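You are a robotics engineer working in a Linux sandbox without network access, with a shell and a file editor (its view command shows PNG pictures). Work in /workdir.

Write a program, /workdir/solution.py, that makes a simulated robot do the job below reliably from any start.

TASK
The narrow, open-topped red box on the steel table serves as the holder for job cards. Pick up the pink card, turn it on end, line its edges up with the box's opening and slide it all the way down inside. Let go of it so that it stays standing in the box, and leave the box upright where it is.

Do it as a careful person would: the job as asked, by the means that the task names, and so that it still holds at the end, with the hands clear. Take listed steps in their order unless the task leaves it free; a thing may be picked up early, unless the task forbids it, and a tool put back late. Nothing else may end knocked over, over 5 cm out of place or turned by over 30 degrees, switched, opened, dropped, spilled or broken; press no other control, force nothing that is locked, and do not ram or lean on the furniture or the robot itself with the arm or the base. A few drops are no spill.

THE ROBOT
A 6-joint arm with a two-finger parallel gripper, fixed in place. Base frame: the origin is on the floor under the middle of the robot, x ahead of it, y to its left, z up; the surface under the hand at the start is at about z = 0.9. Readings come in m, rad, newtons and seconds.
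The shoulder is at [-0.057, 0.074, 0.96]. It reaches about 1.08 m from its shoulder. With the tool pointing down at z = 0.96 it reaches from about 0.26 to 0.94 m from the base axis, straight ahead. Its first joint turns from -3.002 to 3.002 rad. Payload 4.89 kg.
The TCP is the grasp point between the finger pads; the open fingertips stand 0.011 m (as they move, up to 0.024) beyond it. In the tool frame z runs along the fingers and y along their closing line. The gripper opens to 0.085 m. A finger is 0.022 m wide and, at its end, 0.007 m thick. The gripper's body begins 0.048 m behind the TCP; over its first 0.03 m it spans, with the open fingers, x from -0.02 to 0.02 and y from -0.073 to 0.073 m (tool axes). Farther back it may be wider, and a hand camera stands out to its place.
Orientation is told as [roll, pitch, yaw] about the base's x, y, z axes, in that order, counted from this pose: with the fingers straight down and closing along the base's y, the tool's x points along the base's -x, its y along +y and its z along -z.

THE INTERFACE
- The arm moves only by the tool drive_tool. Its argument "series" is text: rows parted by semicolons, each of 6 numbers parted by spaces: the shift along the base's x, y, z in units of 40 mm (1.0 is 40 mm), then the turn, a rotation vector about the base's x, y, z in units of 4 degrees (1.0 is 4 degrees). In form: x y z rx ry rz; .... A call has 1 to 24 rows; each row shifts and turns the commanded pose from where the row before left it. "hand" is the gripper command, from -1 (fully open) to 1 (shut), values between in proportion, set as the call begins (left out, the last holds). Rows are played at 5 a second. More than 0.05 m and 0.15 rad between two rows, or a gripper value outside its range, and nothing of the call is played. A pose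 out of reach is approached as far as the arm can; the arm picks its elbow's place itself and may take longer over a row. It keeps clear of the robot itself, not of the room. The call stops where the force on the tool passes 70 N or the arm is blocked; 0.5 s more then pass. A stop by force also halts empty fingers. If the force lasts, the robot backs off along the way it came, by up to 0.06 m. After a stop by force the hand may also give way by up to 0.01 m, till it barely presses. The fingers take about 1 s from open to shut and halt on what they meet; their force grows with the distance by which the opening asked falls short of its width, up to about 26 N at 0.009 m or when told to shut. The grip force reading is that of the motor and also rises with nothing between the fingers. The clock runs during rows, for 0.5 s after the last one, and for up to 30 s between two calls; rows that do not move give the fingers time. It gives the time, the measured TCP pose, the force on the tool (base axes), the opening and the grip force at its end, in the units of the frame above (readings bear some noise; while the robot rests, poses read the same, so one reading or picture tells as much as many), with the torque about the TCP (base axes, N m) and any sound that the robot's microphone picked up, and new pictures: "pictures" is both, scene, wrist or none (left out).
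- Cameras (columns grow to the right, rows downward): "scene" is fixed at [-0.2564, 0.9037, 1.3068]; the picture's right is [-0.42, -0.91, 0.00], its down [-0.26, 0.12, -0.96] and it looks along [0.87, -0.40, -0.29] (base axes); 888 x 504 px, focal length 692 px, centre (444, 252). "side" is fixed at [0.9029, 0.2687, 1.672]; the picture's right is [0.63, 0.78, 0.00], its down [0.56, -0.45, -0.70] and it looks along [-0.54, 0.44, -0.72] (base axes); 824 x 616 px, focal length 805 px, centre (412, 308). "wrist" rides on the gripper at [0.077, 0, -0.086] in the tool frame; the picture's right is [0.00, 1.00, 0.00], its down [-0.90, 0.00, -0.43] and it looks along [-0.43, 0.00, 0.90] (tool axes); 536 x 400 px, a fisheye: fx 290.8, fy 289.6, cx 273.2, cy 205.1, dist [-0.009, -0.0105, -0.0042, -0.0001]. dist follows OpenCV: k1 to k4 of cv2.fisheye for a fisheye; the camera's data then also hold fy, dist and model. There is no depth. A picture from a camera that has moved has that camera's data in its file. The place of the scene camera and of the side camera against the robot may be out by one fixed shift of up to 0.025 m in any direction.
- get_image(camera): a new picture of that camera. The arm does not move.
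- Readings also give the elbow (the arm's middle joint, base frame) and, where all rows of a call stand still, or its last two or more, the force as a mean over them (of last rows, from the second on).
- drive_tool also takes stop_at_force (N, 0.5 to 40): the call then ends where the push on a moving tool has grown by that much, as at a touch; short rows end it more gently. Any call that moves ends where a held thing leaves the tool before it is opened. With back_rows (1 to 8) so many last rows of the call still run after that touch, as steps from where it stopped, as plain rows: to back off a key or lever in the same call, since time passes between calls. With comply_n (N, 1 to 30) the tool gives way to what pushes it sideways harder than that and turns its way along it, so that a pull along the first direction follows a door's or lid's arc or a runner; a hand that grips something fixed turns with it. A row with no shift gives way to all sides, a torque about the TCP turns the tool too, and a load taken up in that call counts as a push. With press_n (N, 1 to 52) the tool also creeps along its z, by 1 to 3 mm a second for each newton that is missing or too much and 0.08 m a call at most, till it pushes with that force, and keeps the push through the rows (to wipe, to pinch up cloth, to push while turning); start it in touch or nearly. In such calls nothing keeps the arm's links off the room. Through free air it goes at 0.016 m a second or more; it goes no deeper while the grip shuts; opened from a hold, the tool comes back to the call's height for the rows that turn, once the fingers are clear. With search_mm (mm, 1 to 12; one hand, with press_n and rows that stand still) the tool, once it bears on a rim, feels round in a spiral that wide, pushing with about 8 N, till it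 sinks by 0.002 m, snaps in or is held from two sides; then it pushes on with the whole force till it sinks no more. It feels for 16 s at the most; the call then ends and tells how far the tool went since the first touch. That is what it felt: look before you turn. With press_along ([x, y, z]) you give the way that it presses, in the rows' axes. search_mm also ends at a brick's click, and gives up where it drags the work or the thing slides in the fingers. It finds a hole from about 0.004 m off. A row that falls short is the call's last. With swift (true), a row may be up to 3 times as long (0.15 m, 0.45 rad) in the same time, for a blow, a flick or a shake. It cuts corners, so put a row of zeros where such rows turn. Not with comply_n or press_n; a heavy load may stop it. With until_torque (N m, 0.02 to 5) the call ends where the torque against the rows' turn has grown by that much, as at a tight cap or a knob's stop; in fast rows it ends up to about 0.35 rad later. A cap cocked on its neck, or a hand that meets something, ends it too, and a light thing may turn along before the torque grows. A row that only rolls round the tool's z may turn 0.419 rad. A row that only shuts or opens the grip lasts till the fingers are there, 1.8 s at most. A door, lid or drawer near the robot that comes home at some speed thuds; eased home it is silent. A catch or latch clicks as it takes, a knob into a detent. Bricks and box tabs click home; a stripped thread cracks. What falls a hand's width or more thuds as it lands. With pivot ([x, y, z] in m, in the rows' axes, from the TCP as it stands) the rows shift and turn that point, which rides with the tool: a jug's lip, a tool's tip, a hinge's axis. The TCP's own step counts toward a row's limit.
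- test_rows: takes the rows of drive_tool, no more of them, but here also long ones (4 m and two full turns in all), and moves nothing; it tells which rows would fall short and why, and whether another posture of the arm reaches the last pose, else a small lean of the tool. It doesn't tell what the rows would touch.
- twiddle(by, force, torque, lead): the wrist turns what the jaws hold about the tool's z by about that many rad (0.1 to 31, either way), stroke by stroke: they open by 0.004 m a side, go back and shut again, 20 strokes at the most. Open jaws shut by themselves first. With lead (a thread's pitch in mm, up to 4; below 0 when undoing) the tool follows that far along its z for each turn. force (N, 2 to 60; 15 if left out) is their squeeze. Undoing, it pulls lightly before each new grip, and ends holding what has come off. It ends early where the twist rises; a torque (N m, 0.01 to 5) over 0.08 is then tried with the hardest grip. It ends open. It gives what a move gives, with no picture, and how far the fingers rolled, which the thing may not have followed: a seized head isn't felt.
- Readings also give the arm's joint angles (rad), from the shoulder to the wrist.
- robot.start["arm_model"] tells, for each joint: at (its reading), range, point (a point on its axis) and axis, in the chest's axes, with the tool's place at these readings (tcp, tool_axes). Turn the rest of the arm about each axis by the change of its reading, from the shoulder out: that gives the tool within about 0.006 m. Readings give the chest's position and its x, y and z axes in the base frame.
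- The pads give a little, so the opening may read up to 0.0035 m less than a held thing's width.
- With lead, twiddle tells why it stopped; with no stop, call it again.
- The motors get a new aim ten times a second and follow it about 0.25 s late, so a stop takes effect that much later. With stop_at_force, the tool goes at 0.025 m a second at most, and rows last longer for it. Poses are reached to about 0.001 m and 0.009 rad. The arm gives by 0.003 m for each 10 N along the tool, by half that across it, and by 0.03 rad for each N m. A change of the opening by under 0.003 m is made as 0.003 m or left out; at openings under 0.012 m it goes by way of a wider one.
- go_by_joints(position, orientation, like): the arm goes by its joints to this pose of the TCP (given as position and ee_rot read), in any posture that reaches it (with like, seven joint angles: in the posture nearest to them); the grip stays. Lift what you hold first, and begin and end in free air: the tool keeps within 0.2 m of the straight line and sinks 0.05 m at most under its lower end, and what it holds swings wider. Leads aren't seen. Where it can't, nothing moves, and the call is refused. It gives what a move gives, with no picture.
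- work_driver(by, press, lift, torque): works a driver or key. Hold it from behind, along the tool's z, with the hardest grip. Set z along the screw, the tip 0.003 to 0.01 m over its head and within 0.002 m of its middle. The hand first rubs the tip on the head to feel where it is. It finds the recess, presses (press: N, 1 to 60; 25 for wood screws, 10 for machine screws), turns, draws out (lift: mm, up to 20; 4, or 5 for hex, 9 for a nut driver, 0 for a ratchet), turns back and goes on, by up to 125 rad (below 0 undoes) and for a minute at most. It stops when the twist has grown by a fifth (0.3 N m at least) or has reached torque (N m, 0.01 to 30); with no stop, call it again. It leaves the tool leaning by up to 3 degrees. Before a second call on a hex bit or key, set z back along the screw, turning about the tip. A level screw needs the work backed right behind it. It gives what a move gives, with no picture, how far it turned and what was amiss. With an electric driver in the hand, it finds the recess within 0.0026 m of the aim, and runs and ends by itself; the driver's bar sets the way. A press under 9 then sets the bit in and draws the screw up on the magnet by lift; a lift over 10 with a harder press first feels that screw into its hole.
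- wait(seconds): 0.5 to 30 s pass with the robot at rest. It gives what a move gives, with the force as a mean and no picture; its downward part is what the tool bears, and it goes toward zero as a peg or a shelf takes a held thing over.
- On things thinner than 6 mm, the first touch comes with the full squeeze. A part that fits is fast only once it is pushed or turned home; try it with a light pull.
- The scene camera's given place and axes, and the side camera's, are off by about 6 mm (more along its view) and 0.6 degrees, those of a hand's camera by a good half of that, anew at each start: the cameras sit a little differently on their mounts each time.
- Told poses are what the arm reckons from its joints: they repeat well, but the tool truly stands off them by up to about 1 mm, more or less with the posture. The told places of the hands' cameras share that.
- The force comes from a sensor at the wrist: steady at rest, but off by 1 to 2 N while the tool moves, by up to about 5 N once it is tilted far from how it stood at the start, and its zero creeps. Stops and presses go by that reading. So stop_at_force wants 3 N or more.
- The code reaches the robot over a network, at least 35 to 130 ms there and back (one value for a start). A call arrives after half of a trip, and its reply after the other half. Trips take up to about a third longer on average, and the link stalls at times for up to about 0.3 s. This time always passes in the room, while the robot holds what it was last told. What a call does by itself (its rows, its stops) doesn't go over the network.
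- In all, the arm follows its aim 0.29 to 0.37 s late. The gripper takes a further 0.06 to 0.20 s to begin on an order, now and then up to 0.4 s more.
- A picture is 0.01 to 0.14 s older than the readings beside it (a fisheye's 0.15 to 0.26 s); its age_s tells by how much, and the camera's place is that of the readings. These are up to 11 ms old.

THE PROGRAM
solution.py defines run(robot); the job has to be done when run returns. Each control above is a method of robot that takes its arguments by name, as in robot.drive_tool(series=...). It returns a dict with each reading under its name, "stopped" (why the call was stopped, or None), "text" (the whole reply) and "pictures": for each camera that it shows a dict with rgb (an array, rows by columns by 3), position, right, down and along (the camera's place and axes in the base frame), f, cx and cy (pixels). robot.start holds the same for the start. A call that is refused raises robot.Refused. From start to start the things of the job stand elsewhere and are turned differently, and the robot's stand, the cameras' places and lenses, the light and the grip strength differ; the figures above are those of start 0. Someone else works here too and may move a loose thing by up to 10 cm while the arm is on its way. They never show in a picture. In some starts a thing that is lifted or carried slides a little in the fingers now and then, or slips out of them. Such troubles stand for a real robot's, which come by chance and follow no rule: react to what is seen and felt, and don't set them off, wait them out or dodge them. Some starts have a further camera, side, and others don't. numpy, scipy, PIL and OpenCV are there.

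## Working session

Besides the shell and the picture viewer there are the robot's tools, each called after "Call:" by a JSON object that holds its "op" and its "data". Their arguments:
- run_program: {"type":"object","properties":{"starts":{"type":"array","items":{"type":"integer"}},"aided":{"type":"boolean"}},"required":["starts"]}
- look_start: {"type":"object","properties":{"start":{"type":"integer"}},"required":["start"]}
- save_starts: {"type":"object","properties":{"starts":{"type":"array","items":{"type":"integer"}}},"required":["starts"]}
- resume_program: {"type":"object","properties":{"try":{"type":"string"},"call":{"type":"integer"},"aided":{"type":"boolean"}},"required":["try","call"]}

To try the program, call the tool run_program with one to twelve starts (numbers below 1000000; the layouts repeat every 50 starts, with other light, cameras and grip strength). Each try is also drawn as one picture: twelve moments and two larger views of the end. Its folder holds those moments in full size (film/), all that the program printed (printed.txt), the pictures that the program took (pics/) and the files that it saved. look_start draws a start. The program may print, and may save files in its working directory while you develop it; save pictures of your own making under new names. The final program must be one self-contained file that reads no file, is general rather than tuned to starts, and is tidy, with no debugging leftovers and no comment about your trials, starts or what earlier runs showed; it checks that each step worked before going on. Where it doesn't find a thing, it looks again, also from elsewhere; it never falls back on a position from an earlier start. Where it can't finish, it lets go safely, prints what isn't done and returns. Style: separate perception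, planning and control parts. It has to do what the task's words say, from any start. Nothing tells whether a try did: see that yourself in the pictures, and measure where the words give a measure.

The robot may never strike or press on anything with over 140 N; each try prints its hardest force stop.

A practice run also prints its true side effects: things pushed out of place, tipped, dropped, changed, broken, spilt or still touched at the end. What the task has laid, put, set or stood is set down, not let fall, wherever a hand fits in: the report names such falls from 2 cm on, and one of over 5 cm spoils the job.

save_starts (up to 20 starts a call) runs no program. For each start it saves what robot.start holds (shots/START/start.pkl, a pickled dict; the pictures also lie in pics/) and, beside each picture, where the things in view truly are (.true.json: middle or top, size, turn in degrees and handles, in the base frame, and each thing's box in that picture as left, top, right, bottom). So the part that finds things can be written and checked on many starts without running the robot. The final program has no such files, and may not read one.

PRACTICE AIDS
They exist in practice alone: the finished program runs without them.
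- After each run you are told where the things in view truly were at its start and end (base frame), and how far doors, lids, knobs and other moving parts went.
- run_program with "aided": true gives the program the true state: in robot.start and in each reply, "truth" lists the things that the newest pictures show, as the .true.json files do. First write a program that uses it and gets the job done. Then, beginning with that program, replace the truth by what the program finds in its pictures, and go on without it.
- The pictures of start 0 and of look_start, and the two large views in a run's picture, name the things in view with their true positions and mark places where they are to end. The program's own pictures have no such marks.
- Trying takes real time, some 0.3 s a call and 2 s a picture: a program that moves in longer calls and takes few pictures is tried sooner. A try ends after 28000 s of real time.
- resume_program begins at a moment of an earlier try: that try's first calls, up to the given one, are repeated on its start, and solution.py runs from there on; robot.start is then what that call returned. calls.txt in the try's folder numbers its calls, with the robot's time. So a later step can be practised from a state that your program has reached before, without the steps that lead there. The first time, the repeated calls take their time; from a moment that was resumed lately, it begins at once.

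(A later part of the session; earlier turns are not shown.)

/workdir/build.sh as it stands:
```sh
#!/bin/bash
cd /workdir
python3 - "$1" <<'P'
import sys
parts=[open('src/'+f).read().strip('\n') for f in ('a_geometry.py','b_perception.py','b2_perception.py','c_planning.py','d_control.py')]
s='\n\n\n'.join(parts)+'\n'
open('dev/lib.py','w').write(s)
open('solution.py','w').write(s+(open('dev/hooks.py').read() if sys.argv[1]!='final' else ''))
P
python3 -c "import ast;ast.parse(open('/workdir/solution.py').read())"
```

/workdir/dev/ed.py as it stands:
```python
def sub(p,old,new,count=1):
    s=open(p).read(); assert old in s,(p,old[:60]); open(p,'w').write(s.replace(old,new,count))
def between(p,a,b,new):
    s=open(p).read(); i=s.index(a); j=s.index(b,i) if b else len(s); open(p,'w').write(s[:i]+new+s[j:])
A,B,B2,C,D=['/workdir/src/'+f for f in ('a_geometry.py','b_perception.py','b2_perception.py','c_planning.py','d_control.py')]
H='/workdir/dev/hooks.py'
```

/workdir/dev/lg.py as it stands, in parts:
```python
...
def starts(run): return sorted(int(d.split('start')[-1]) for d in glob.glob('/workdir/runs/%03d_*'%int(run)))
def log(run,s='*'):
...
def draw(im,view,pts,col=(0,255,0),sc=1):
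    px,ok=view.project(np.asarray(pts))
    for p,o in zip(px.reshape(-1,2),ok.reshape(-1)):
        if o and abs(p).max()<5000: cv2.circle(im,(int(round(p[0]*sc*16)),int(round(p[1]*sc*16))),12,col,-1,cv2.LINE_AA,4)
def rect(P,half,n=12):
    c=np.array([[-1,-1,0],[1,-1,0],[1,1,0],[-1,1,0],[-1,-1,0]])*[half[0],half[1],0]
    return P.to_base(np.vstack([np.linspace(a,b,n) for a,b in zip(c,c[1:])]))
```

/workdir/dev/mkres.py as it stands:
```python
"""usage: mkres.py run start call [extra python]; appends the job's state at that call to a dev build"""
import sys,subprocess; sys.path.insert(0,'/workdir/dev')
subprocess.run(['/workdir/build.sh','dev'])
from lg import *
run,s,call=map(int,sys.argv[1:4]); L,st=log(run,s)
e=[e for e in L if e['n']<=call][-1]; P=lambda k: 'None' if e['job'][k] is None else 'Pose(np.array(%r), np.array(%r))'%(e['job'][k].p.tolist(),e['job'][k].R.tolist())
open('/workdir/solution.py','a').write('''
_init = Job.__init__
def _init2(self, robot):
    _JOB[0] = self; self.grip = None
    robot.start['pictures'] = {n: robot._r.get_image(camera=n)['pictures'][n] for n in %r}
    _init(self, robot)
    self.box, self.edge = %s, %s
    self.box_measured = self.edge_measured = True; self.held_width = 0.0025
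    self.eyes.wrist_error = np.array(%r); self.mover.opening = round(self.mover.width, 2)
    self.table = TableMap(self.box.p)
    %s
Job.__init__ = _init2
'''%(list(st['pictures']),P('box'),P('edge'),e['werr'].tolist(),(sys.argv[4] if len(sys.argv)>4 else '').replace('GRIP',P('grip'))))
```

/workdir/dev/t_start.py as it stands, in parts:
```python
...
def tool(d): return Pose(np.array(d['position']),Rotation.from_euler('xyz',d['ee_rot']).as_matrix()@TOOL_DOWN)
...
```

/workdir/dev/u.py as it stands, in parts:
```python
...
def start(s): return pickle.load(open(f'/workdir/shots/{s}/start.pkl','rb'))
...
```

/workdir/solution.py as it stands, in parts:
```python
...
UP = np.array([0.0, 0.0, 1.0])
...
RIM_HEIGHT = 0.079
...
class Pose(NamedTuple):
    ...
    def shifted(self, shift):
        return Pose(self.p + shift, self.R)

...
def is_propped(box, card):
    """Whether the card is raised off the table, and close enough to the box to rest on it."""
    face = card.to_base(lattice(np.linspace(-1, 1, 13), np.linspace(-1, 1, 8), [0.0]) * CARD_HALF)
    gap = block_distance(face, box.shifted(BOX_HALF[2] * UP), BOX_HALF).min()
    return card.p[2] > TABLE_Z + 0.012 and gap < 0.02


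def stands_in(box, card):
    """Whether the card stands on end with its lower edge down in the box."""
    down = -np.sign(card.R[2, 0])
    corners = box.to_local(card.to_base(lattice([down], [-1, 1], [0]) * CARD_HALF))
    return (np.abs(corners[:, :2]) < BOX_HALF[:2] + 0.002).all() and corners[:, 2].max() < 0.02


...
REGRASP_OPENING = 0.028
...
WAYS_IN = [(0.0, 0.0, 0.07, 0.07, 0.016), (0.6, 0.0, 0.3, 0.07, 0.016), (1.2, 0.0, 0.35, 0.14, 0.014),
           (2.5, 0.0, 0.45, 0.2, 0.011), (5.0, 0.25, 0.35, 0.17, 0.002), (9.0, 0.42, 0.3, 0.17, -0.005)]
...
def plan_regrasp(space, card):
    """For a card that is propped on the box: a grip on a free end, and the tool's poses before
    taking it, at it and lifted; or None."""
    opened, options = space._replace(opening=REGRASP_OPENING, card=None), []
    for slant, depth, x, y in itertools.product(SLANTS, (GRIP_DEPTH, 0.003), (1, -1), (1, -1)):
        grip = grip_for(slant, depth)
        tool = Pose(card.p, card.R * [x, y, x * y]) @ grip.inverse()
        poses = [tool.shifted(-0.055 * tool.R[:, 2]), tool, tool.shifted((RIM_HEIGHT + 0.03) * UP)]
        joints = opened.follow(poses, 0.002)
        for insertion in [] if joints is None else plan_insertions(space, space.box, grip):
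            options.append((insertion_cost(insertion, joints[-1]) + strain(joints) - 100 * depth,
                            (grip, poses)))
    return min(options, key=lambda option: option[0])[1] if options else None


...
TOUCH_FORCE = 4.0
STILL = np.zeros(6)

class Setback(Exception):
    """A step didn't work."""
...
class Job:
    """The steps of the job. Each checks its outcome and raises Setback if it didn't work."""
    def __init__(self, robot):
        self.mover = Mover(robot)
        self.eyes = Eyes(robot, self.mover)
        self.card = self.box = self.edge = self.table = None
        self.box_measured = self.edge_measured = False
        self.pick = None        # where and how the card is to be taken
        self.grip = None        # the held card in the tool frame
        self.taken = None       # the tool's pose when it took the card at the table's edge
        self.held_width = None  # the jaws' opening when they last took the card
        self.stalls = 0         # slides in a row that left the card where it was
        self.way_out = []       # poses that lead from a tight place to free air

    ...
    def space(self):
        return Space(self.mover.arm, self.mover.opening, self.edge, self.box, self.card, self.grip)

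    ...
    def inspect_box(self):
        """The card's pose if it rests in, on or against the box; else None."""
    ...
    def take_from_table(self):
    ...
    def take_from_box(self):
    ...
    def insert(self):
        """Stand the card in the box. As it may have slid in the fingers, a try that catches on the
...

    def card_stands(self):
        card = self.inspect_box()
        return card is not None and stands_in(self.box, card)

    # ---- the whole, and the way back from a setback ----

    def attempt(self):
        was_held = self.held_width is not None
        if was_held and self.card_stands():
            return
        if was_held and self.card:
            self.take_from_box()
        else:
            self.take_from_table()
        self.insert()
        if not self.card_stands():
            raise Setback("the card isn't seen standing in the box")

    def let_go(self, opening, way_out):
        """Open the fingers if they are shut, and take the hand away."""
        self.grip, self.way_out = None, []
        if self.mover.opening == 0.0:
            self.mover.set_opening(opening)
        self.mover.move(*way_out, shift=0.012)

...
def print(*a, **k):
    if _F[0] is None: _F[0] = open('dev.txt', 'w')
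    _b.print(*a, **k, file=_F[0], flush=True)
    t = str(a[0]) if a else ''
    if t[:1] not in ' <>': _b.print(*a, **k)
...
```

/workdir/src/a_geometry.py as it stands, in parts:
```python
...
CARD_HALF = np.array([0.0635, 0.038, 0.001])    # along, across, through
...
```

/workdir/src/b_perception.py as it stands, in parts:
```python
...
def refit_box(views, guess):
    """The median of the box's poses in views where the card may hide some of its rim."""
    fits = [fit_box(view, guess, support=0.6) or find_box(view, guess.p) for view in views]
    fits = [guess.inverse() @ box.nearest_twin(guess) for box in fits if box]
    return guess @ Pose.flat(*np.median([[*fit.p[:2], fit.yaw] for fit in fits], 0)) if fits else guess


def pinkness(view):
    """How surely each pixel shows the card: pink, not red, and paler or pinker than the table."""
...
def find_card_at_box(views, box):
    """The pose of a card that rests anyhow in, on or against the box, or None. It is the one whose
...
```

View /workdir/runs/033_start51/film.png

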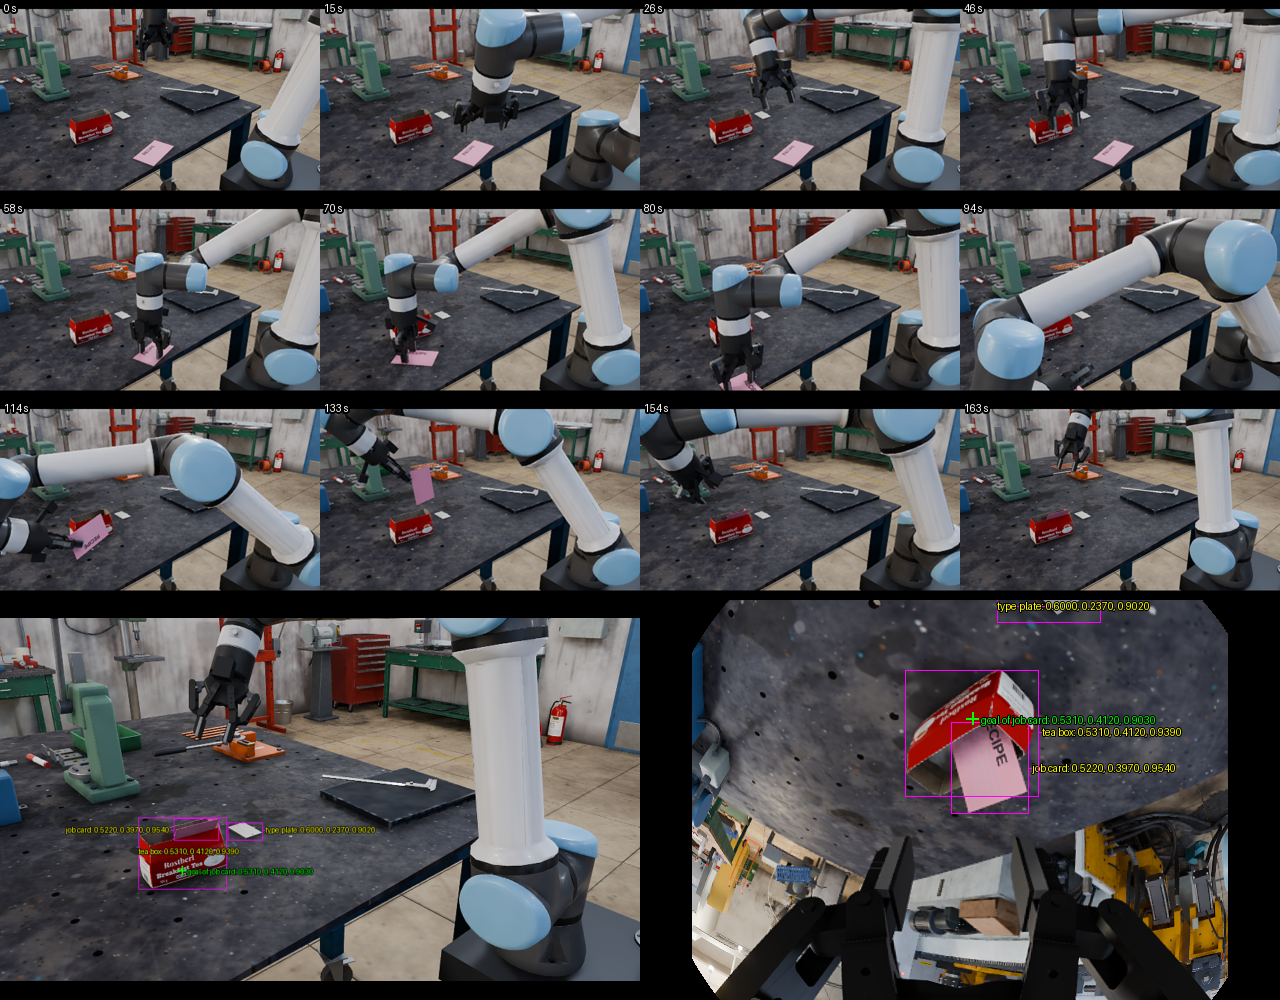

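```bash
cd /workdir && python - <<'E'
import re,glob
r=[]
for f in sorted(glob.glob('runs/0[23]*_start*/dev.txt')):
    t=None; est=None
    for l in open(f):
        m=re.search(r'TRUE job card.*tilt (\d+)',l)
        if m: t=int(m.group(1))
        m=re.search(r'inspect_box cpu.*err3 \[(.*?)\] tilt (\d+)',l)
        if m: r.append((f.split('/')[1],min(t,180-t),int(m.group(2)),[float(x) for x in m.group(1).split()]))
import numpy as np
print(len(r)); d=np.array([b-a for _,a,b,_ in r if a>70]); print(d.min(),d.max(),d.std())
print([x for x in r if x[1]<=70 or abs(x[1]-x[2])>5])
E
python - <<'E'
import sys
sys.path.insert(0,'/workdir/dev')
from ed import *
between(D, "    def card_stands(self):", "    def let_go(self", '''    def card_stands(self):
        card = self.inspect_box()
        return card is not None and stands_in(self.box, card)

    def stand_card(self):
        if self.card is not None and is_propped(self.box, self.card):
            self.take_from_box()
        else:
            self.take_from_table()
        self.insert()
        if not self.card_stands():
            raise Setback("the card isn't seen standing in the box")

    # ---- the whole, and the way back from a setback ----

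    def attempt(self):
        """Do what is left of the job. A card that has tipped far over in the box is stood once more."""
        if self.held_width is None or not self.card_stands():
            self.stand_card()
        if abs(self.card.R[2, 0]) < np.cos(FAR_LEAN) and not self.stood_again:
            self.stood_again = True
            self.stand_card()

''')
sub(D, """        self.stalls = 0 """, """        self.stood_again = False
        self.stalls = 0 """)
sub(D, "STILL = np.zeros(6)", "FAR_LEAN = 0.5\nSTILL = np.zeros(6)")
sub(C, '''    """For a card that is propped on the box: a grip on a free end, and the tool's poses before
    taking it, at it and lifted; or None."""
    opened, options = space._replace(opening=REGRASP_OPENING, card=None), []
''', '''    """For a card that is propped on the box: a grip on a free end, and the tool's poses before
    taking it, at it and lifted; or None. A card that stands inside is drawn out along its length."""
    opened, options = space._replace(opening=REGRASP_OPENING, card=None), []
    lift = (RIM_HEIGHT + 0.03) * (card.R[:, 0] / card.R[2, 0] if stands_in(space.box, card) else UP)
''')
sub(C, "tool, tool.shifted((RIM_HEIGHT + 0.03) * UP)]", "tool, tool.shifted(lift)]")
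E
python dev/mkres.py 33 51 24 "pass" 2>&1 | tail -3; tail -12 solution.py | cut -c1-140; tail -3 runs/033_start51/calls.txt
```

```text
59
-9 0 2.3033791601808753
[('028_start103', 84, 78, [-4.9, 4.2, 0.8]), ('028_start105', 83, 74, [2.2, -2.4, -4.2]), ('028_start52', 0, 90, [177.6, 474.8, 65.5]), ('028_start52', 0, 90, [177.6, 474.8, 65.5]), ('028_start52', 0, 90, [177.6, 474.8, 65.5]), ('028_start52', 0, 90, [177.6, 474.8, 65.5]), ('028_start52', 0, 90, [177.6, 474.8, 65.5]), ('028_start52', 0, 90, [177.6, 474.8, 65.5]), ('028_start52', 0, 90, [177.6, 474.8, 65.5]), ('028_start52', 0, 90, [177.6, 474.8, 65.5]), ('028_start52', 0, 90, [177.6, 474.8, 65.5]), ('030_start104', 83, 76, [-3.2, -6.2, 3.6]), ('031_start120', 79, 72, [6.5, 5.8, 2.1]), ('031_start124', 83, 76, [0.0, -6.9, 4.5]), ('032_start124', 83, 76, [0.3, -8.5, 2.6]), ('032_start128', 84, 75, [1.8, -9.6, 5.4]), ('032_start157', 0, 9, [24.1, -15.0, 23.7]), ('033_start51', 54, 50, [-1.8, -3.6, 12.1])]

_init = Job.__init__
def _init2(self, robot):
    _JOB[0] = self; self.grip = None
    robot.start['pictures'] = {n: robot._r.get_image(camera=n)['pictures'][n] for n in ['scene', 'wrist', 'side']}
    _init(self, robot)
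    self.box, self.edge = Pose(np.array([0.530797650105838, 0.41135532291792004, 0.9]), np.array([[0.06600608760529444, -0.9978192202994701,
    self.box_measured = self.edge_measured = True; self.held_width = 0.0025
    self.eyes.wrist_error = np.array([0.0016098024703414386, 0.0021610426537924943, 0.0]); self.mover.opening = round(self.mover.width, 2)
    self.table = TableMap(self.box.p)
    pass
Job.__init__ = _init2
99 162.3 s drive_tool
100 163.4 s wait
101 163.4 s get_image
```

Call:
{"op": "resume_program", "data": {"try": "runs/033_start51", "call": 101, "aided": true}}

```text
start 51: the program ran to its end; ended at 217 s after 36 calls; force stops 0; side effects: none; picture: runs/034_start51/film.png
truly, at the start (base frame, m): job card middle [0.299, 0.314, 0.901], turned -72.0 degrees; tea box top [0.53, 0.412, 0.903], turned 86.0 degrees; tea box middle [0.53, 0.412, 0.939], turned 86.0 degrees; type plate middle [0.6, 0.237, 0.902], turned 0.0 degrees
truly, at the end (base frame, m): job card middle [0.523, 0.398, 0.954], turned 176.0 degrees; tea box top [0.533, 0.411, 0.903], turned 86.0 degrees; tea box middle [0.533, 0.411, 0.939], turned 86.0 degrees; type plate middle [0.6, 0.237, 0.902], turned 0.0 degrees
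Setback: a move was stopped (stopped in row 6: the held thing left the tool; the commanded pose is now the measured one).
Done: the card stands in the box.
END tilt 54 [0.902, 1.006]
```

```bash
cd /workdir && cut -c1-200 runs/034_start51/dev.txt
```

```text
      TRUE job card [0.521 0.397 0.954] yaw 175.0 tilt 54 [0.902, 1.006] 
      TRUE tea box [0.531 0.412 0.903] yaw 85.0 tilt None None 
> attempt
>>> inspect_box
    #2 t165.0 rows2  [0.575, 0.3056, 1.1376] F [0.3, -0.7, 0.7] w 0.0448 0.1  
    #4 picture wrist
    #6 t170.8 rows19  [0.4128, 0.4395, 1.1335] F [-0.2, 0.2, -0.8] w 0.0448 0.0  
    #8 picture wrist
    #10 t176.5 rows18  [0.4505, 0.4997, 1.1331] F [-0.2, -0.3, -1.0] w 0.0448 0.1  
    #12 picture wrist
<<< inspect_box cpu 1.1 | card err3 [ 1.1 -0.9  1.6] tilt 53 | box err 0.7 -0.9 mm 0.4 deg | edge 0.2575 2.48 depth 0.2812 | werr [1.6098 2.161 ]
>> stand_card
>>> take_from_box
    #13 t180.7 rows6 {'hand': 0.34} [0.4504, 0.4997, 1.1331] F [0.0, -0.6, -1.2] w 0.028 0.0  
    #15 t186.6 rows24  [0.4907, 0.4076, 1.0699] F [0.0, 0.6, -0.7] w 0.028 0.1  
    #16 t188.9 rows8  [0.4674, 0.35, 1.0252] F [-0.1, 0.7, -1.4] w 0.028 0.0  
>>>> grasp
    #17 t193.5 rows19 {'stop_at_force': 4.0} [0.4914, 0.3917, 0.9965] F [0.3, 0.4, -0.8] w 0.028 0.1  
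    #18 t196.0 rows6 {'hand': 1.0} [0.4918, 0.3914, 0.9988] F [1.1, 0.8, 3.1] w 0.0025 22.1  
      TRUE job card [0.521 0.392 0.96 ] yaw 161.0 tilt 53 [0.904, 1.015] 
      TRUE tea box [0.536 0.411 0.903] yaw 86.0 tilt None None 
      TRUE tea box [0.535 0.411 0.939] yaw 86.0 tilt 0 [0.9, 0.978] 
    #19 t197.6 rows8  [0.4323, 0.3977, 1.0749] F [0.3, 0.3, -0.9] w 0.0 23.0 stopped in row 6: the held thing left the tool; the commanded pose is now the measured one 
      TRUE job card [0.523 0.398 0.954] yaw 176.0 tilt 54 [0.902, 1.006] INHAND [99.7 -2.9 -0.4] ext 0.105
      TRUE tea box [0.533 0.411 0.903] yaw 86.0 tilt None None 
<<<< grasp cpu 0.0 | card - | box err -1.3 0.1 mm -0.6 deg | edge 0.2575 2.48  | werr [1.6098 2.161 ]
<<< take_from_box cpu 0.4 | card - | box err -1.3 0.1 mm -0.6 deg | edge 0.2575 2.48  | werr [1.6098 2.161 ]
<< stand_card cpu 0.4 | card - | box err -1.3 0.1 mm -0.6 deg | edge 0.2575 2.48  | werr [1.6098 2.161 ]
< attempt cpu 1.5 | card - | box err -1.3 0.1 mm -0.6 deg | edge 0.2575 2.48  | werr [1.6098 2.161 ]
Setback: a move was stopped (stopped in row 6: the held thing left the tool; the commanded pose is now the measured one).
> put_back
< put_back cpu 0.0 | card - | box err -1.3 0.1 mm -0.6 deg | edge 0.2575 2.48  | werr [1.6098 2.161 ]
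> clear_hand
>> let_go
    #20 t200.0 rows6 {'hand': 0.58} [0.4321, 0.3977, 1.075] F [0.2, 0.2, -0.9] w 0.0179 0.0  
    #21 t201.8 rows5  [0.4321, 0.3979, 1.1146] F [0.2, 0.4, -1.0] w 0.0179 0.1  
<< let_go cpu 0.0 | card - | box err -1.3 0.1 mm -0.6 deg | edge 0.2575 2.48  | werr [1.6098 2.161 ]
< clear_hand cpu 0.0 | card - | box err -1.3 0.1 mm -0.6 deg | edge 0.2575 2.48  | werr [1.6098 2.161 ]
> attempt
>>> inspect_box
    #23 t205.9 rows16  [0.4434, 0.3297, 1.1345] F [0.3, 0.4, -1.0] w 0.0179 0.0  
    #25 picture wrist
    #27 t210.2 rows11  [0.4173, 0.4479, 1.1333] F [-0.5, 0.4, -1.6] w 0.0179 0.1  
    #29 picture wrist
    #31 t215.8 rows18  [0.5916, 0.3218, 1.1418] F [0.6, -1.3, 0.3] w 0.0179 0.1  
    #33 picture wrist
<<< inspect_box cpu 1.2 | card err3 [-1.3 -2.5 12.1] tilt 48 | box err 0.5 -0.3 mm 0.3 deg | edge 0.2575 2.48 depth 0.2808 | werr [1.6098 2.161 ]
< attempt cpu 1.2 | card err3 [-1.3 -2.5 12.1] tilt 48 | box err 0.5 -0.3 mm 0.3 deg | edge 0.2575 2.48 depth 0.2808 | werr [1.6098 2.161 ]
Done: the card stands in the box.
```

```bash
cd /workdir && ./build.sh dev && cat >> solution.py <<'E'

_good = list(WAYS_IN)
_ins = Job.insert
def _ins2(self):
    if not self.stood_again:
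        WAYS_IN[:] = [(0.0, 0.0, 0.0, -0.12, 0.016), (1.0, 0.0, 0.3, -0.12, 0.016)] + [(w[0] + 5, *w[1:]) for w in _good]
    try: _ins(self)
    finally: WAYS_IN[:] = _good
Job.insert = _ins2
E
```

```text
(no output)
```

Call:
{"op": "run_program", "data": {"starts": [162,154,156,166], "aided": true}}

```text
start 162: the program ran to its end; ended at 296 s after 189 calls; force stops 0; side effects: none; picture: runs/035_start162/film.png
truly, at the start (base frame, m): job card middle [0.422, 0.256, 0.901], turned -12.0 degrees; tea box top [0.569, 0.711, 0.903], turned 51.0 degrees; steel setting plate middle [0.596, 0.027, 0.909], turned -4.0 degrees; vernier caliper middle [0.682, 0.008, 0.92], turned 29.0 degrees; caliper slide middle [0.58, -0.039, 0.923], slid to 0.0 (shut 0.0, open 0.14); type plate middle [0.679, 0.43, 0.902], turned 0.0 degrees
truly, at the end (base frame, m): job card middle [0.546, 0.717, 0.966], turned -38.0 degrees; tea box top [0.573, 0.711, 0.903], turned 52.0 degrees; tea box middle [0.573, 0.711, 0.939], turned 52.0 degrees; type plate middle [0.679, 0.43, 0.902], turned 0.0 degrees
truly, parts that move: caliper slide slides from 0 (shut) to 140 (open) mm: 0 at the start, 0 to 0 on the way, 0 at the end; fixture power switch turns from 0 (shut) to 90 (open) degrees: 0 at the start, 0 to 0 on the way, 0 at the end; fixture test button slides from 0 (shut) to 5 (open) mm: -0 at the start, -0 to -0 on the way, -0 at the end
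Setback: a move was stopped (stopped in row 23: the held thing left the tool; the commanded pose is now the measured one).
Done: the card stands in the box.
END tilt 96 [0.903, 1.03]

start 154: the program ran to its end; ended at 182 s after 118 calls; force stops 0; side effects: none; picture: runs/035_start154/film.png
truly, at the start (base frame, m): job card middle [0.479, 0.494, 0.901], turned -166.0 degrees; tea box top [0.706, 0.519, 0.903], turned -10.0 degrees; type plate middle [0.6, 0.394, 0.902], turned 0.0 degrees
truly, at the end (base frame, m): job card middle [0.708, 0.527, 0.954], turned 80.0 degrees; tea box top [0.706, 0.519, 0.903], turned -10.0 degrees; tea box middle [0.706, 0.519, 0.939], turned -10.0 degrees; type plate middle [0.6, 0.394, 0.902], turned 0.0 degrees; fixture power switch middle [0.995, 0.65, 1.024], turned to 0.0 degrees (shut 0.0, open 90.0); arbor press lever middle [1.046, 0.422, 1.265], turned to -0.0 degrees (shut 0.0, open 85.0)
truly, parts that move: arbor press lever turns from 0 (shut) to 85 (open) degrees: -0 at the start, -0 to -0 on the way, -0 at the end; fixture power switch turns from 0 (shut) to 90 (open) degrees: 0 at the start, 0 to 0 on the way, 0 at the end; fixture test button slides from 0 (shut) to 5 (open) mm: -0 at the start, -0 to -0 on the way, -0 at the end; arbor press ram slides from 0 (shut) to 42 (open) mm: -0 at the start, -0 to -0 on the way, -0 at the end
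Setback: the card leans on the box with no end free to take.
Done: the card stands in the box.
END tilt 127 [0.903, 1.006]

start 156: the program ran to its end; ended at 341 s after 222 calls; force stops 0; side effects: none; picture: runs/035_start156/film.png
truly, at the start (base frame, m): job card middle [0.669, 0.093, 0.901], turned 126.0 degrees; tea box top [0.58, 0.614, 0.903], turned -167.0 degrees
truly, at the end (base frame, m): job card middle [0.585, 0.656, 0.966], turned 99.0 degrees; tea box middle [0.582, 0.631, 0.939], turned -171.0 degrees
truly, parts that move: caliper slide slides from 0 (shut) to 140 (open) mm: 0 at the start, 0 to 0 on the way, 0 at the end
Setback: the card isn't seen standing in the box.
Setback: the card isn't seen standing in the box.
Setback: a move was stopped (stopped in row 6: the held thing left the tool; the commanded pose is now the measured one).
Done: the card stands in the box.
END tilt 97 [0.903, 1.029]

start 166: the program ran to its end; ended at 224 s after 140 calls; force stops 0; side effects: none; picture: runs/035_start166/film.png
truly, at the start (base frame, m): job card middle [0.353, 0.543, 0.901], turned 0.0 degrees; type plate middle [0.531, 0.43, 0.902], turned 0.0 degrees; tea box middle [0.625, 0.709, 0.939], turned 92.0 degrees
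truly, at the end (base frame, m): job card middle [0.599, 0.729, 0.966], turned 2.0 degrees; tea box middle [0.624, 0.709, 0.939], turned 92.0 degrees; type plate middle [0.531, 0.43, 0.902], turned 0.0 degrees; fixture power switch middle [0.995, 0.65, 1.024], turned to 0.0 degrees (shut 0.0, open 90.0); arbor press lever middle [1.046, 0.422, 1.265], turned to -0.0 degrees (shut 0.0, open 85.0)
truly, parts that move: caliper slide slides from 0 (shut) to 140 (open) mm: 0 at the start, 0 to 0 on the way, 0 at the end; fixture power switch turns from 0 (shut) to 90 (open) degrees: 0 at the start, 0 to 0 on the way, 0 at the end; fixture test button slides from 0 (shut) to 5 (open) mm: -0 at the start, -0 to -0 on the way, -0 at the end; arbor press lever turns from 0 (shut) to 85 (open) degrees: -0 at the start, -0 to -0 on the way, -0 at the end
Setback: the card isn't seen standing in the box.
Done: the card stands in the box.
END tilt 98 [0.903, 1.029]
```

```bash
cd /workdir && for s in 156 166; do echo == $s; awk '/let_go/{f=1} f' runs/035_start$s/dev.txt | grep -E "TRUE|inspect_box cpu|Setback|>> (grasp|take_from|lower|let_go)|hand': 1.0" | cut -c1-150 | head -64; done
```

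```text
== 156
>>>> let_go
      TRUE job card [0.581 0.612 0.963] yaw -77.0 tilt 72 [0.902, 1.024] 
      TRUE job card [0.58  0.605 0.954] yaw -77.0 tilt 54 [0.902, 1.006] 
<<<< inspect_box cpu 1.1 | card err3 [-2.4  4.5  1.7] tilt 51 | box err 3.0 0.8 mm 0.5 deg | edge 0.3461 2.77 depth 0.2603 | werr [ 3.3466 -1.2343]
Setback: the card isn't seen standing in the box.
>> let_go
<<< inspect_box cpu 1.3 | card err3 [-2.8  4.4  2.6] tilt 51 | box err 3.0 0.9 mm 0.5 deg | edge 0.3461 2.77 depth 0.2599 | werr [ 3.3466 -1.2343]
>>> take_from_box
>>>> grasp
    #125 t188.5 rows6 {'hand': 1.0} [0.5801, 0.577, 0.9979] F [-2.1, 1.5, 3.2] w 0.0024 16.8  
      TRUE job card [0.583 0.608 0.962] yaw -81.0 tilt 50 [0.911, 1.012] 
      TRUE tea box [0.582 0.62  0.903] yaw -170.0 tilt None None 
      TRUE job card [0.584 0.607 1.067] yaw -82.0 tilt 51 [1.016, 1.118] INHAND [-5.6 -5.7 -0.8] ext 0.105
      TRUE tea box [0.582 0.621 0.903] yaw -170.0 tilt None None 
      TRUE job card [0.452 0.583 1.077] yaw -169.0 tilt 90 [1.01, 1.145] INHAND [-4.5 -5.8 -0.2] ext 0.127
      TRUE job card [0.452 0.583 1.077] yaw -168.0 tilt 90 [1.01, 1.145] INHAND [-4.5 -5.8 -0.3] ext 0.127
      TRUE job card [0.507 0.521 1.095] yaw 145.0 tilt 120 [1.031, 1.159] INHAND [-0.9 -7.6 -0. ] ext 0.129
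      TRUE job card [0.59  0.623 1.073] yaw -169.0 tilt 90 [1.004, 1.142] INHAND [-0.8 -7.2 -0.4] ext 0.127
>>>> lower
      TRUE job card [0.589 0.63  0.977] yaw -136.0 tilt 84 [0.909, 1.046] INHAND [ 2.2 -7.6 -0.3] ext 0.127
      TRUE job card [0.589 0.631 0.971] yaw -134.0 tilt 84 [0.903, 1.039] INHAND [ 2.  -7.1 -0.3] ext 0.127
>>>> let_go
      TRUE job card [0.602 0.621 0.964] yaw -80.0 tilt 74 [0.903, 1.025] 
      TRUE job card [0.6   0.616 0.954] yaw -80.0 tilt 54 [0.902, 1.006] 
<<<< inspect_box cpu 1.2 | card err3 [-1.4 -2.7 12.6] tilt 49 | box err 1.3 -0.5 mm 0.9 deg | edge 0.3461 2.77 depth 0.2815 | werr [ 3.3466 -1.2343]
Setback: the card isn't seen standing in the box.
>> let_go
<<< inspect_box cpu 1.2 | card err3 [-1.1  0.2 -0.7] tilt 54 | box err 2.3 0.4 mm 1.1 deg | edge 0.3461 2.77 depth 0.2819 | werr [ 3.3466 -1.2343]
>>> take_from_box
>>>> grasp
    #172 t262.4 rows6 {'hand': 1.0} [0.5971, 0.5855, 0.9991] F [-2.3, 1.5, 7.2] w 0.0027 17.4  
      TRUE job card [0.603 0.612 0.964] yaw -78.0 tilt 54 [0.911, 1.017] 
      TRUE tea box [0.581 0.63  0.905] yaw -171.0 tilt None None 
      TRUE tea box [0.582 0.628 0.941] yaw -171.0 tilt 4 [0.9, 0.982] 
      TRUE job card [0.606 0.614 0.954] yaw -80.0 tilt 54 [0.902, 1.006] INHAND [92.9 -6.8 -0.6] ext 0.106
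      TRUE tea box [0.583 0.619 0.903] yaw -170.0 tilt None None 
Setback: a move was stopped (stopped in row 6: the held thing left the tool; the commanded pose is now the measured one).
>> let_go
<<< inspect_box cpu 1.1 | card err3 [-4.2  4.5  4.4] tilt 49 | box err 3.4 0.1 mm 0.3 deg | edge 0.3461 2.77 depth 0.2849 | werr [ 3.3466 -1.2343]
>>> take_from_box
>>>> grasp
    #193 t296.9 rows6 {'hand': 1.0} [0.6015, 0.5783, 1.0052] F [-1.7, 0.9, 0.8] w 0.0024 16.6  
      TRUE job card [0.605 0.62  0.958] yaw -80.0 tilt 49 [0.91, 1.007] 
      TRUE tea box [0.582 0.633 0.907] yaw -173.0 tilt None None 
      TRUE tea box [0.583 0.629 0.942] yaw -173.0 tilt 7 [0.9, 0.985] 
      TRUE job card [0.606 0.619 1.066] yaw -80.0 tilt 49 [1.017, 1.115] INHAND [ 0.2 -4.3 -0.7] ext 0.099
      TRUE tea box [0.582 0.631 0.903] yaw -171.0 tilt None None 
      TRUE job card [0.494 0.612 1.071] yaw 127.0 tilt 94 [1.007, 1.136] INHAND [ 1.3 -3.6  0. ] ext 0.127
      TRUE job card [0.525 0.526 1.09 ] yaw 111.0 tilt 100 [1.021, 1.159] INHAND [ 1.3 -3.7  0.6] ext 0.139
      TRUE job card [0.586 0.637 1.071] yaw 123.0 tilt 94 [1.006, 1.136] INHAND [ 0.9 -3.7 -0.4] ext 0.127
>>>> lower
      TRUE job card [0.585 0.65  0.979] yaw 123.0 tilt 94 [0.914, 1.043] INHAND [ 0.7 -4.1 -0.1] ext 0.127
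      TRUE job card [0.584 0.652 0.967] yaw 110.0 tilt 94 [0.903, 1.031] INHAND [ 1.  -3.  -0.7] ext 0.127
      TRUE job card [0.584 0.652 0.967] yaw 111.0 tilt 94 [0.903, 1.031] INHAND [ 1.4 -2.8 -0.6] ext 0.127
>>>> let_go
      TRUE job card [0.585 0.656 0.966] yaw 99.0 tilt 97 [0.903, 1.029] 
<<<< inspect_box cpu 1.2 | card err3 [  0.3 -10.2  -0. ] tilt 61 | box err 1.6 -0.5 mm 0.6 deg | edge 0.3461 2.77 depth 0.2698 | werr [ 3.3466 -1.2343
== 166
>>>> let_go
      TRUE job card [0.623 0.706 0.964] yaw 2.0 tilt 107 [0.903, 1.025] 
      TRUE job card [0.617 0.703 0.954] yaw 2.0 tilt 127 [0.903, 1.006] 
<<<< inspect_box cpu 1.0 | card err3 [ 3.  -3.4 -1.6] tilt 52 | box err -0.3 -0.5 mm -0.1 deg | edge 0.2544 2.17 depth 0.3916 | werr [ 0.1259 -2.7622]
Setback: the card isn't seen standing in the box.
>> let_go
<<< inspect_box cpu 1.0 | card err3 [-0.8 -9.8  5. ] tilt 51 | box err 0.2 -0.9 mm 0.1 deg | edge 0.2544 2.17 depth 0.3876 | werr [ 0.1259 -2.7622]
>>> take_from_box
>>>> grasp
    #114 t179.4 rows6 {'hand': 1.0} [0.5828, 0.6948, 0.9988] F [-1.0, -2.6, 1.6] w 0.0023 37.4  
      TRUE job card [0.618 0.703 0.955] yaw 2.0 tilt 129 [0.905, 1.005] 
      TRUE tea box [0.627 0.709 0.94 ] yaw 92.0 tilt 2 [0.9, 0.98] 
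      TRUE job card [0.529 0.727 1.063] yaw 2.0 tilt 129 [1.013, 1.113] INHAND [ 3.4 -9.2  0.4] ext 0.109
      TRUE tea box [0.624 0.709 0.939] yaw 92.0 tilt 0 [0.9, 0.978] 
      TRUE job card [0.621 0.575 1.07 ] yaw 72.0 tilt 94 [1.0, 1.139] INHAND [ 2.6 -9.  -0.2] ext 0.127
      TRUE job card [0.621 0.718 1.07 ] yaw 73.0 tilt 94 [1.0, 1.139] INHAND [ 2.5 -9.4 -0.3] ext 0.127
>>>> lower
      TRUE job card [0.607 0.717 0.976] yaw 73.0 tilt 94 [0.907, 1.046] INHAND [ 3.  -9.3  0. ] ext 0.127
      TRUE job card [0.606 0.717 0.972] yaw 72.0 tilt 94 [0.903, 1.042] INHAND [ 3.3 -9.6 -0.1] ext 0.127
      TRUE job card [0.606 0.717 0.972] yaw 73.0 tilt 94 [0.903, 1.042] INHAND [ 3.3 -9.7 -0.3] ext 0.127
>>>> let_go
      TRUE job card [0.599 0.729 0.966] yaw 2.0 tilt 98 [0.903, 1.029] 
<<<< inspect_box cpu 1.0 | card err3 [ 1.8 -0.7  0.4] tilt 80 | box err -0.5 1.1 mm 0.5 deg | edge 0.2544 2.17 depth 0.3735 | werr [ 0.1259 -2.7622]
```

```bash
cd /workdir && cat dev/t_pr2.py; cat dev/lg.py
```

```text
import sys,time; sys.path.insert(0,'/workdir/dev')
from lg import *
import lib,inspect
src=inspect.getsource(lib.find_card_at_box).replace("    good =","    DBG.update(cover=shown.sum()/len(face),pur=shown.sum()/np.abs(shown).sum(),hull=len(hull),pose=Pose(places[0],axes[0]))\n    good =")
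lib.DBG={}; exec(src,lib.__dict__)
for run,s in eval(sys.argv[1]):
    try: L,_=log(run,s)
    except IndexError: continue
    idx=[i for i,e in enumerate(L) if {'card_stands','inspect_box'}&set(e['step'])]
    groups=[]
    for i in idx:
        if groups and groups[-1][-1]==i-1 and len(groups[-1])<3 and L[i]['n']-L[i-1]['n']<8: groups[-1].append(i)
        else: groups.append([i])
    flat=0
    for g in groups:
        es=[L[i] for i in g]; t0=time.process_time(); vs=[e['view'] for e in es]; box=refit_box(vs,es[0]['job']['box'])
        t=next((e['T']['job card'] for e in L[:g[-1]+1][::-1] if 'job card' in e['T']),None)
        up=t and t['centre'][2]>0.91
        flat+=not up
        if flat>2 and not up: continue
        lib.DBG.clear(); c=lib.find_card_at_box(vs,box); D=lib.DBG
        v='stands' if c and stands_in(box,c) else 'propped' if c and c.p[2]>0.912 else 'flat' if c else 'none'
        print(run,s,len(es),'%.1fs'%(time.process_time()-t0),'UP' if up else 'flat',v,D and t and 'cover %.2f pur %.2f hull %d err %s tilt %.0f/%.0f'%(D['cover'],D['pur'],D['hull'],(1000*(D['pose'].p-t['centre'])).round(),np.degrees(np.arccos(abs(D['pose'].R[2,2]))),90-abs(90-t['tilt'])))
import sys,glob,pickle; sys.path.insert(0,'/workdir/dev')
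from u import *
from lib import *
def tool_of(st): return Pose(np.array(st['position']),Rotation.from_euler('xyz',st['ee_rot']).as_matrix()@TOOL_DOWN)
def starts(run): return sorted(int(d.split('start')[-1]) for d in glob.glob('/workdir/runs/%03d_*'%int(run)))
def log(run,s='*'):
    d=glob.glob('/workdir/runs/%03d_start%s'%(int(run),s))[0]
    L=pickle.load(open((glob.glob(d+'/log.pkl')+glob.glob(d+'/*/log.pkl'))[0],'rb'))
    for e in L['log']:
        e['pic']['rgb']=cv2.imdecode(e['pic']['rgb'],1); e['tool']=tool_of(e['state'])
        e['job']={k:(None if v is None else Pose(*v)) for k,v in e['job'].items()}
        if e['cam']=='wrist':
            R=View(e['pic']).pose.R; e['view']=View(e['pic'],R@e['werr'],e['tool'],e['state']['gripper_width'])
        else: e['view']=View(e['pic'])
        e['T']={}
        for t in e['truth'] or []: e['T'][t['name']]=t
    return L['log'],L['start']
def tpose(t,z): return Pose.flat(*t.get('centre',t.get('top'))[:2],np.radians(t['yaw']),z)
def draw(im,view,pts,col=(0,255,0),sc=1):
    px,ok=view.project(np.asarray(pts))
    for p,o in zip(px.reshape(-1,2),ok.reshape(-1)):
        if o and abs(p).max()<5000: cv2.circle(im,(int(round(p[0]*sc*16)),int(round(p[1]*sc*16))),12,col,-1,cv2.LINE_AA,4)
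def rect(P,half,n=12):
    c=np.array([[-1,-1,0],[1,-1,0],[1,1,0],[-1,1,0],[-1,-1,0]])*[half[0],half[1],0]
    return P.to_base(np.vstack([np.linspace(a,b,n) for a,b in zip(c,c[1:])]))
```

```bash
cd /workdir && ./build.sh dev && python dev/t_pr2.py "[(35,156),(35,166),(35,154),(35,162),(34,51)]" && python - <<'E'
import sys; sys.path.insert(0,'/workdir/dev')
from lg import *
L,_=log(35,156); es=L[-3:]; vs=[e['view'] for e in es]; box=refit_box(vs,es[0]['job']['box']); c=find_card_at_box(vs,box)
ims=[]
for v in vs:
    im=np.ascontiguousarray(v.rgb.astype(np.uint8)); draw(im,v,rect(c,CARD_HALF)); p=(np.dstack([pinkness(v)]*3)*255).astype(np.uint8); draw(p,v,rect(c,CARD_HALF))
    ims.append(np.vstack([im[:300,60:480],p[:300,60:480]]))
cv2.imwrite('/tmp/a.png',np.hstack(ims)[...,::-1])
E
```

```text
35 156 3 0.7s UP stands cover 0.60 pur 0.90 hull 268 err [ 0.  2. -1.] tilt 54/54
35 156 3 0.7s UP propped cover 0.57 pur 0.79 hull 289 err [-3.  4.  3.] tilt 51/54
35 156 3 0.7s UP propped cover 0.43 pur 0.73 hull 96 err [-1. -3. 13.] tilt 49/54
35 156 3 0.7s UP propped cover 0.53 pur 0.73 hull 252 err [-5.  3.  5.] tilt 50/54
35 156 3 0.7s UP propped cover 0.56 pur 0.75 hull 233 err [-4.  5.  4.] tilt 49/54
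35 156 3 0.7s UP stands cover 0.93 pur 0.90 hull 548 err [-2. -5. -4.] tilt 74/83
35 166 3 0.7s UP stands cover 0.25 pur 0.97 hull 223 err [ 1. -2.  1.] tilt 51/53
35 166 3 0.7s UP stands cover 0.13 pur 0.90 hull 266 err [ 1. -5.  3.] tilt 51/53
35 166 3 0.7s UP stands cover 0.50 pur 0.99 hull 285 err [ 1. -0.  0.] tilt 81/82
35 154 3 0.7s UP propped cover 1.12 pur 0.93 hull 471 err [ 1. -2.  3.] tilt 51/53
35 154 3 0.7s UP stands cover 1.01 pur 0.94 hull 240 err [-1.  1.  2.] tilt 53/53
35 162 3 0.6s flat none cover 0.04 pur 0.19 hull 36 err [181. 291.  29.] tilt 24/0
35 162 3 0.7s UP stands cover 0.94 pur 0.96 hull 323 err [-1.  1. -1.] tilt 54/54
35 162 3 0.7s UP stands cover 0.82 pur 1.00 hull 444 err [ 1.  1. -4.] tilt 83/84
34 51 3 0.7s UP none cover 0.48 pur 0.67 hull 241 err [ 5. -3.  4.] tilt 49/54
34 51 3 0.6s UP propped cover 0.59 pur 0.80 hull 286 err [-1. -2. 13.] tilt 47/54
```

View /tmp/a.png

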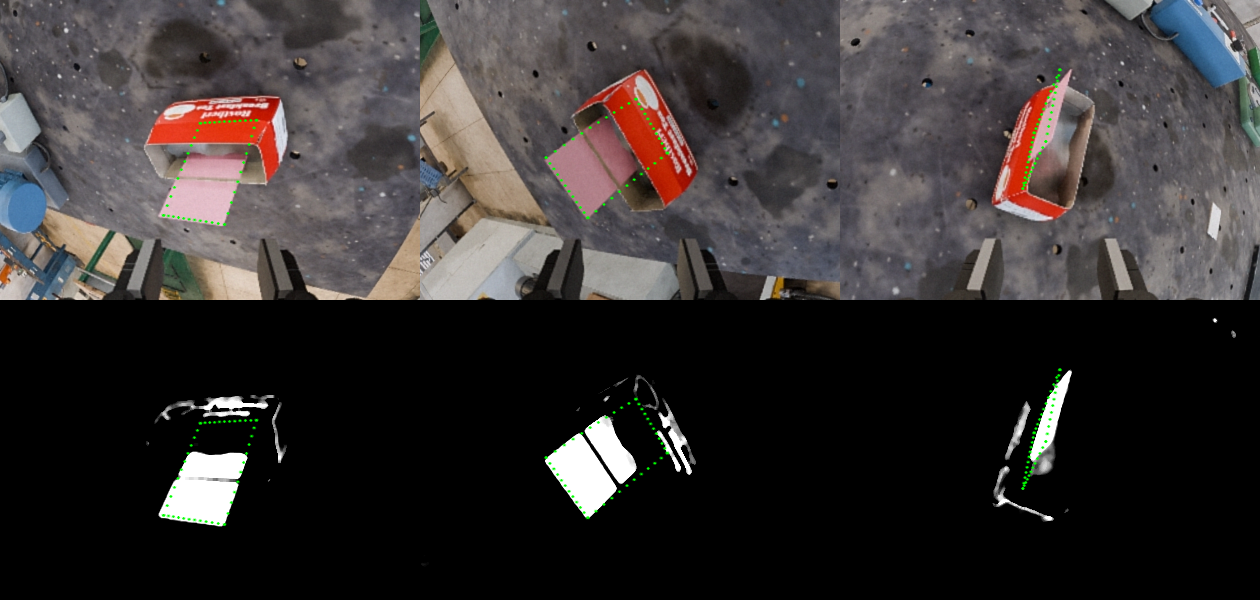

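```bash
cd /workdir && cat > dev/t_pr3.py <<'E'
import sys,time,pickle,os; sys.path.insert(0,'/workdir/dev')
from lg import *
import lib,inspect
def cases():
    out=[]
    for run in (28,29,30,31,32,33,34,35):
        for s in starts(run):
            try: L,_=log(run,s)
            except IndexError: continue
            idx=[i for i,e in enumerate(L) if {'card_stands','inspect_box'}&set(e['step'])]
            groups=[]
            for i in idx:
                if groups and groups[-1][-1]==i-1 and len(groups[-1])<3 and L[i]['n']-L[i-1]['n']<8: groups[-1].append(i)
                else: groups.append([i])
            flat=0
            for g in groups:
                es=[L[i] for i in g]; vs=[e['view'] for e in es]
                if len(vs)<2: continue
                t=next((e['T']['job card'] for e in L[:g[-1]+1][::-1] if 'job card' in e['T']),None)
                if t is None: continue
                up=t['centre'][2]>0.91; flat+=not up
                if flat>2 and not up: continue
                out.append((run,s,vs,refit_box(vs,es[0]['job']['box']),t))
    return out
C=cases(); print(len(C))
base=inspect.getsource(lib.find_card_at_box)
for name,(old,new) in eval(sys.argv[1]).items():
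    assert old in base
    exec(base.replace(old,new).replace("    good =","    DBG.update(cover=shown.sum()/len(face),pur=shown.sum()/np.abs(shown).sum())\n    good ="),lib.__dict__); lib.DBG={}
    R=[];bad=[];cp=[]
    for run,s,vs,box,t in C:
        c=lib.find_card_at_box(vs,box); up=t['centre'][2]>0.91
        v='stands' if c and stands_in(box,c) else 'propped' if c and is_propped(box,c) else 'none'
        if up and c:
            tl=90-abs(90-t['tilt']); R.append((1000*np.linalg.norm(c.p-t['centre']),np.degrees(np.arccos(abs(c.R[2,0])))-(90-tl))); cp.append((lib.DBG['cover'],lib.DBG['pur']))
        if v!=('stands' if up else 'none'): bad.append((run,s,v,t['tilt']))
    R=np.array(R); print(name,'pos mean %.1f max %.1f | lean err mean %.1f max %.1f'%(R[:,0].mean(),R[:,0].max(),R[:,1].mean(),abs(R[:,1]).max()),np.min(cp,0).round(2),bad,flush=True)
E
timeout 570 python dev/t_pr3.py "{'1':('facing[..., None]','facing[..., None]'),'.7':('facing[..., None]','facing[..., None]**0.7'),'.5':('facing[..., None]','facing[..., None]**0.5'),'.3':('facing[..., None]','facing[..., None]**0.3')}"
```

```text
86
1 pos mean 4.5 max 13.5 | lean err mean 3.0 max 9.7 [0.13 0.73] [(34, 51, 'none', 54), (34, 51, 'propped', 54), (35, 154, 'propped', 127), (35, 156, 'propped', 54), (35, 156, 'propped', 54), (35, 156, 'propped', 54), (35, 156, 'propped', 54)]
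.7 pos mean 4.5 max 14.2 | lean err mean 3.1 max 13.0 [0.24 0.75] [(35, 156, 'propped', 54), (35, 156, 'none', 54), (35, 156, 'propped', 54), (35, 156, 'propped', 54)]
.5 pos mean 4.9 max 17.2 | lean err mean 3.3 max 18.4 [0.41 0.71] [(29, 119, 'propped', 101), (31, 120, 'propped', 79), (32, 157, 'propped', 180), (32, 169, 'propped', 99), (33, 51, 'propped', 54), (35, 156, 'none', 54), (35, 156, 'propped', 54), (35, 166, 'propped', 127), (35, 166, 'none', 127)]
.3 pos mean 5.7 max 24.3 | lean err mean 3.8 max 20.9 [0.52 0.71] [(29, 119, 'propped', 101), (31, 120, 'propped', 79), (32, 169, 'propped', 99), (33, 51, 'propped', 54), (35, 156, 'propped', 54), (35, 156, 'none', 54), (35, 156, 'propped', 54), (35, 156, 'propped', 54), (35, 166, 'propped', 127)]<string>:39: RuntimeWarning: invalid value encountered in scalar divide
```

```bash
cd /workdir && sed -i 's/^FAR_LEAN = 0.5$/FAR_LEAN = 0.57/' src/d_control.py && ./build.sh dev && cat >> solution.py <<'E'

_good = list(WAYS_IN)
_init = Job.__init__
def _init2(self, robot):
    _init(self, robot)
    y = [t for t in robot.start['truth'] if t['name'] == 'job card'][0]['centre'][1]
    WAYS_IN[:] = [_good[4]] if y < 0.5 else [_good[5]]
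    print('way', WAYS_IN)
Job.__init__ = _init2
E
```

```text
(no output)
```

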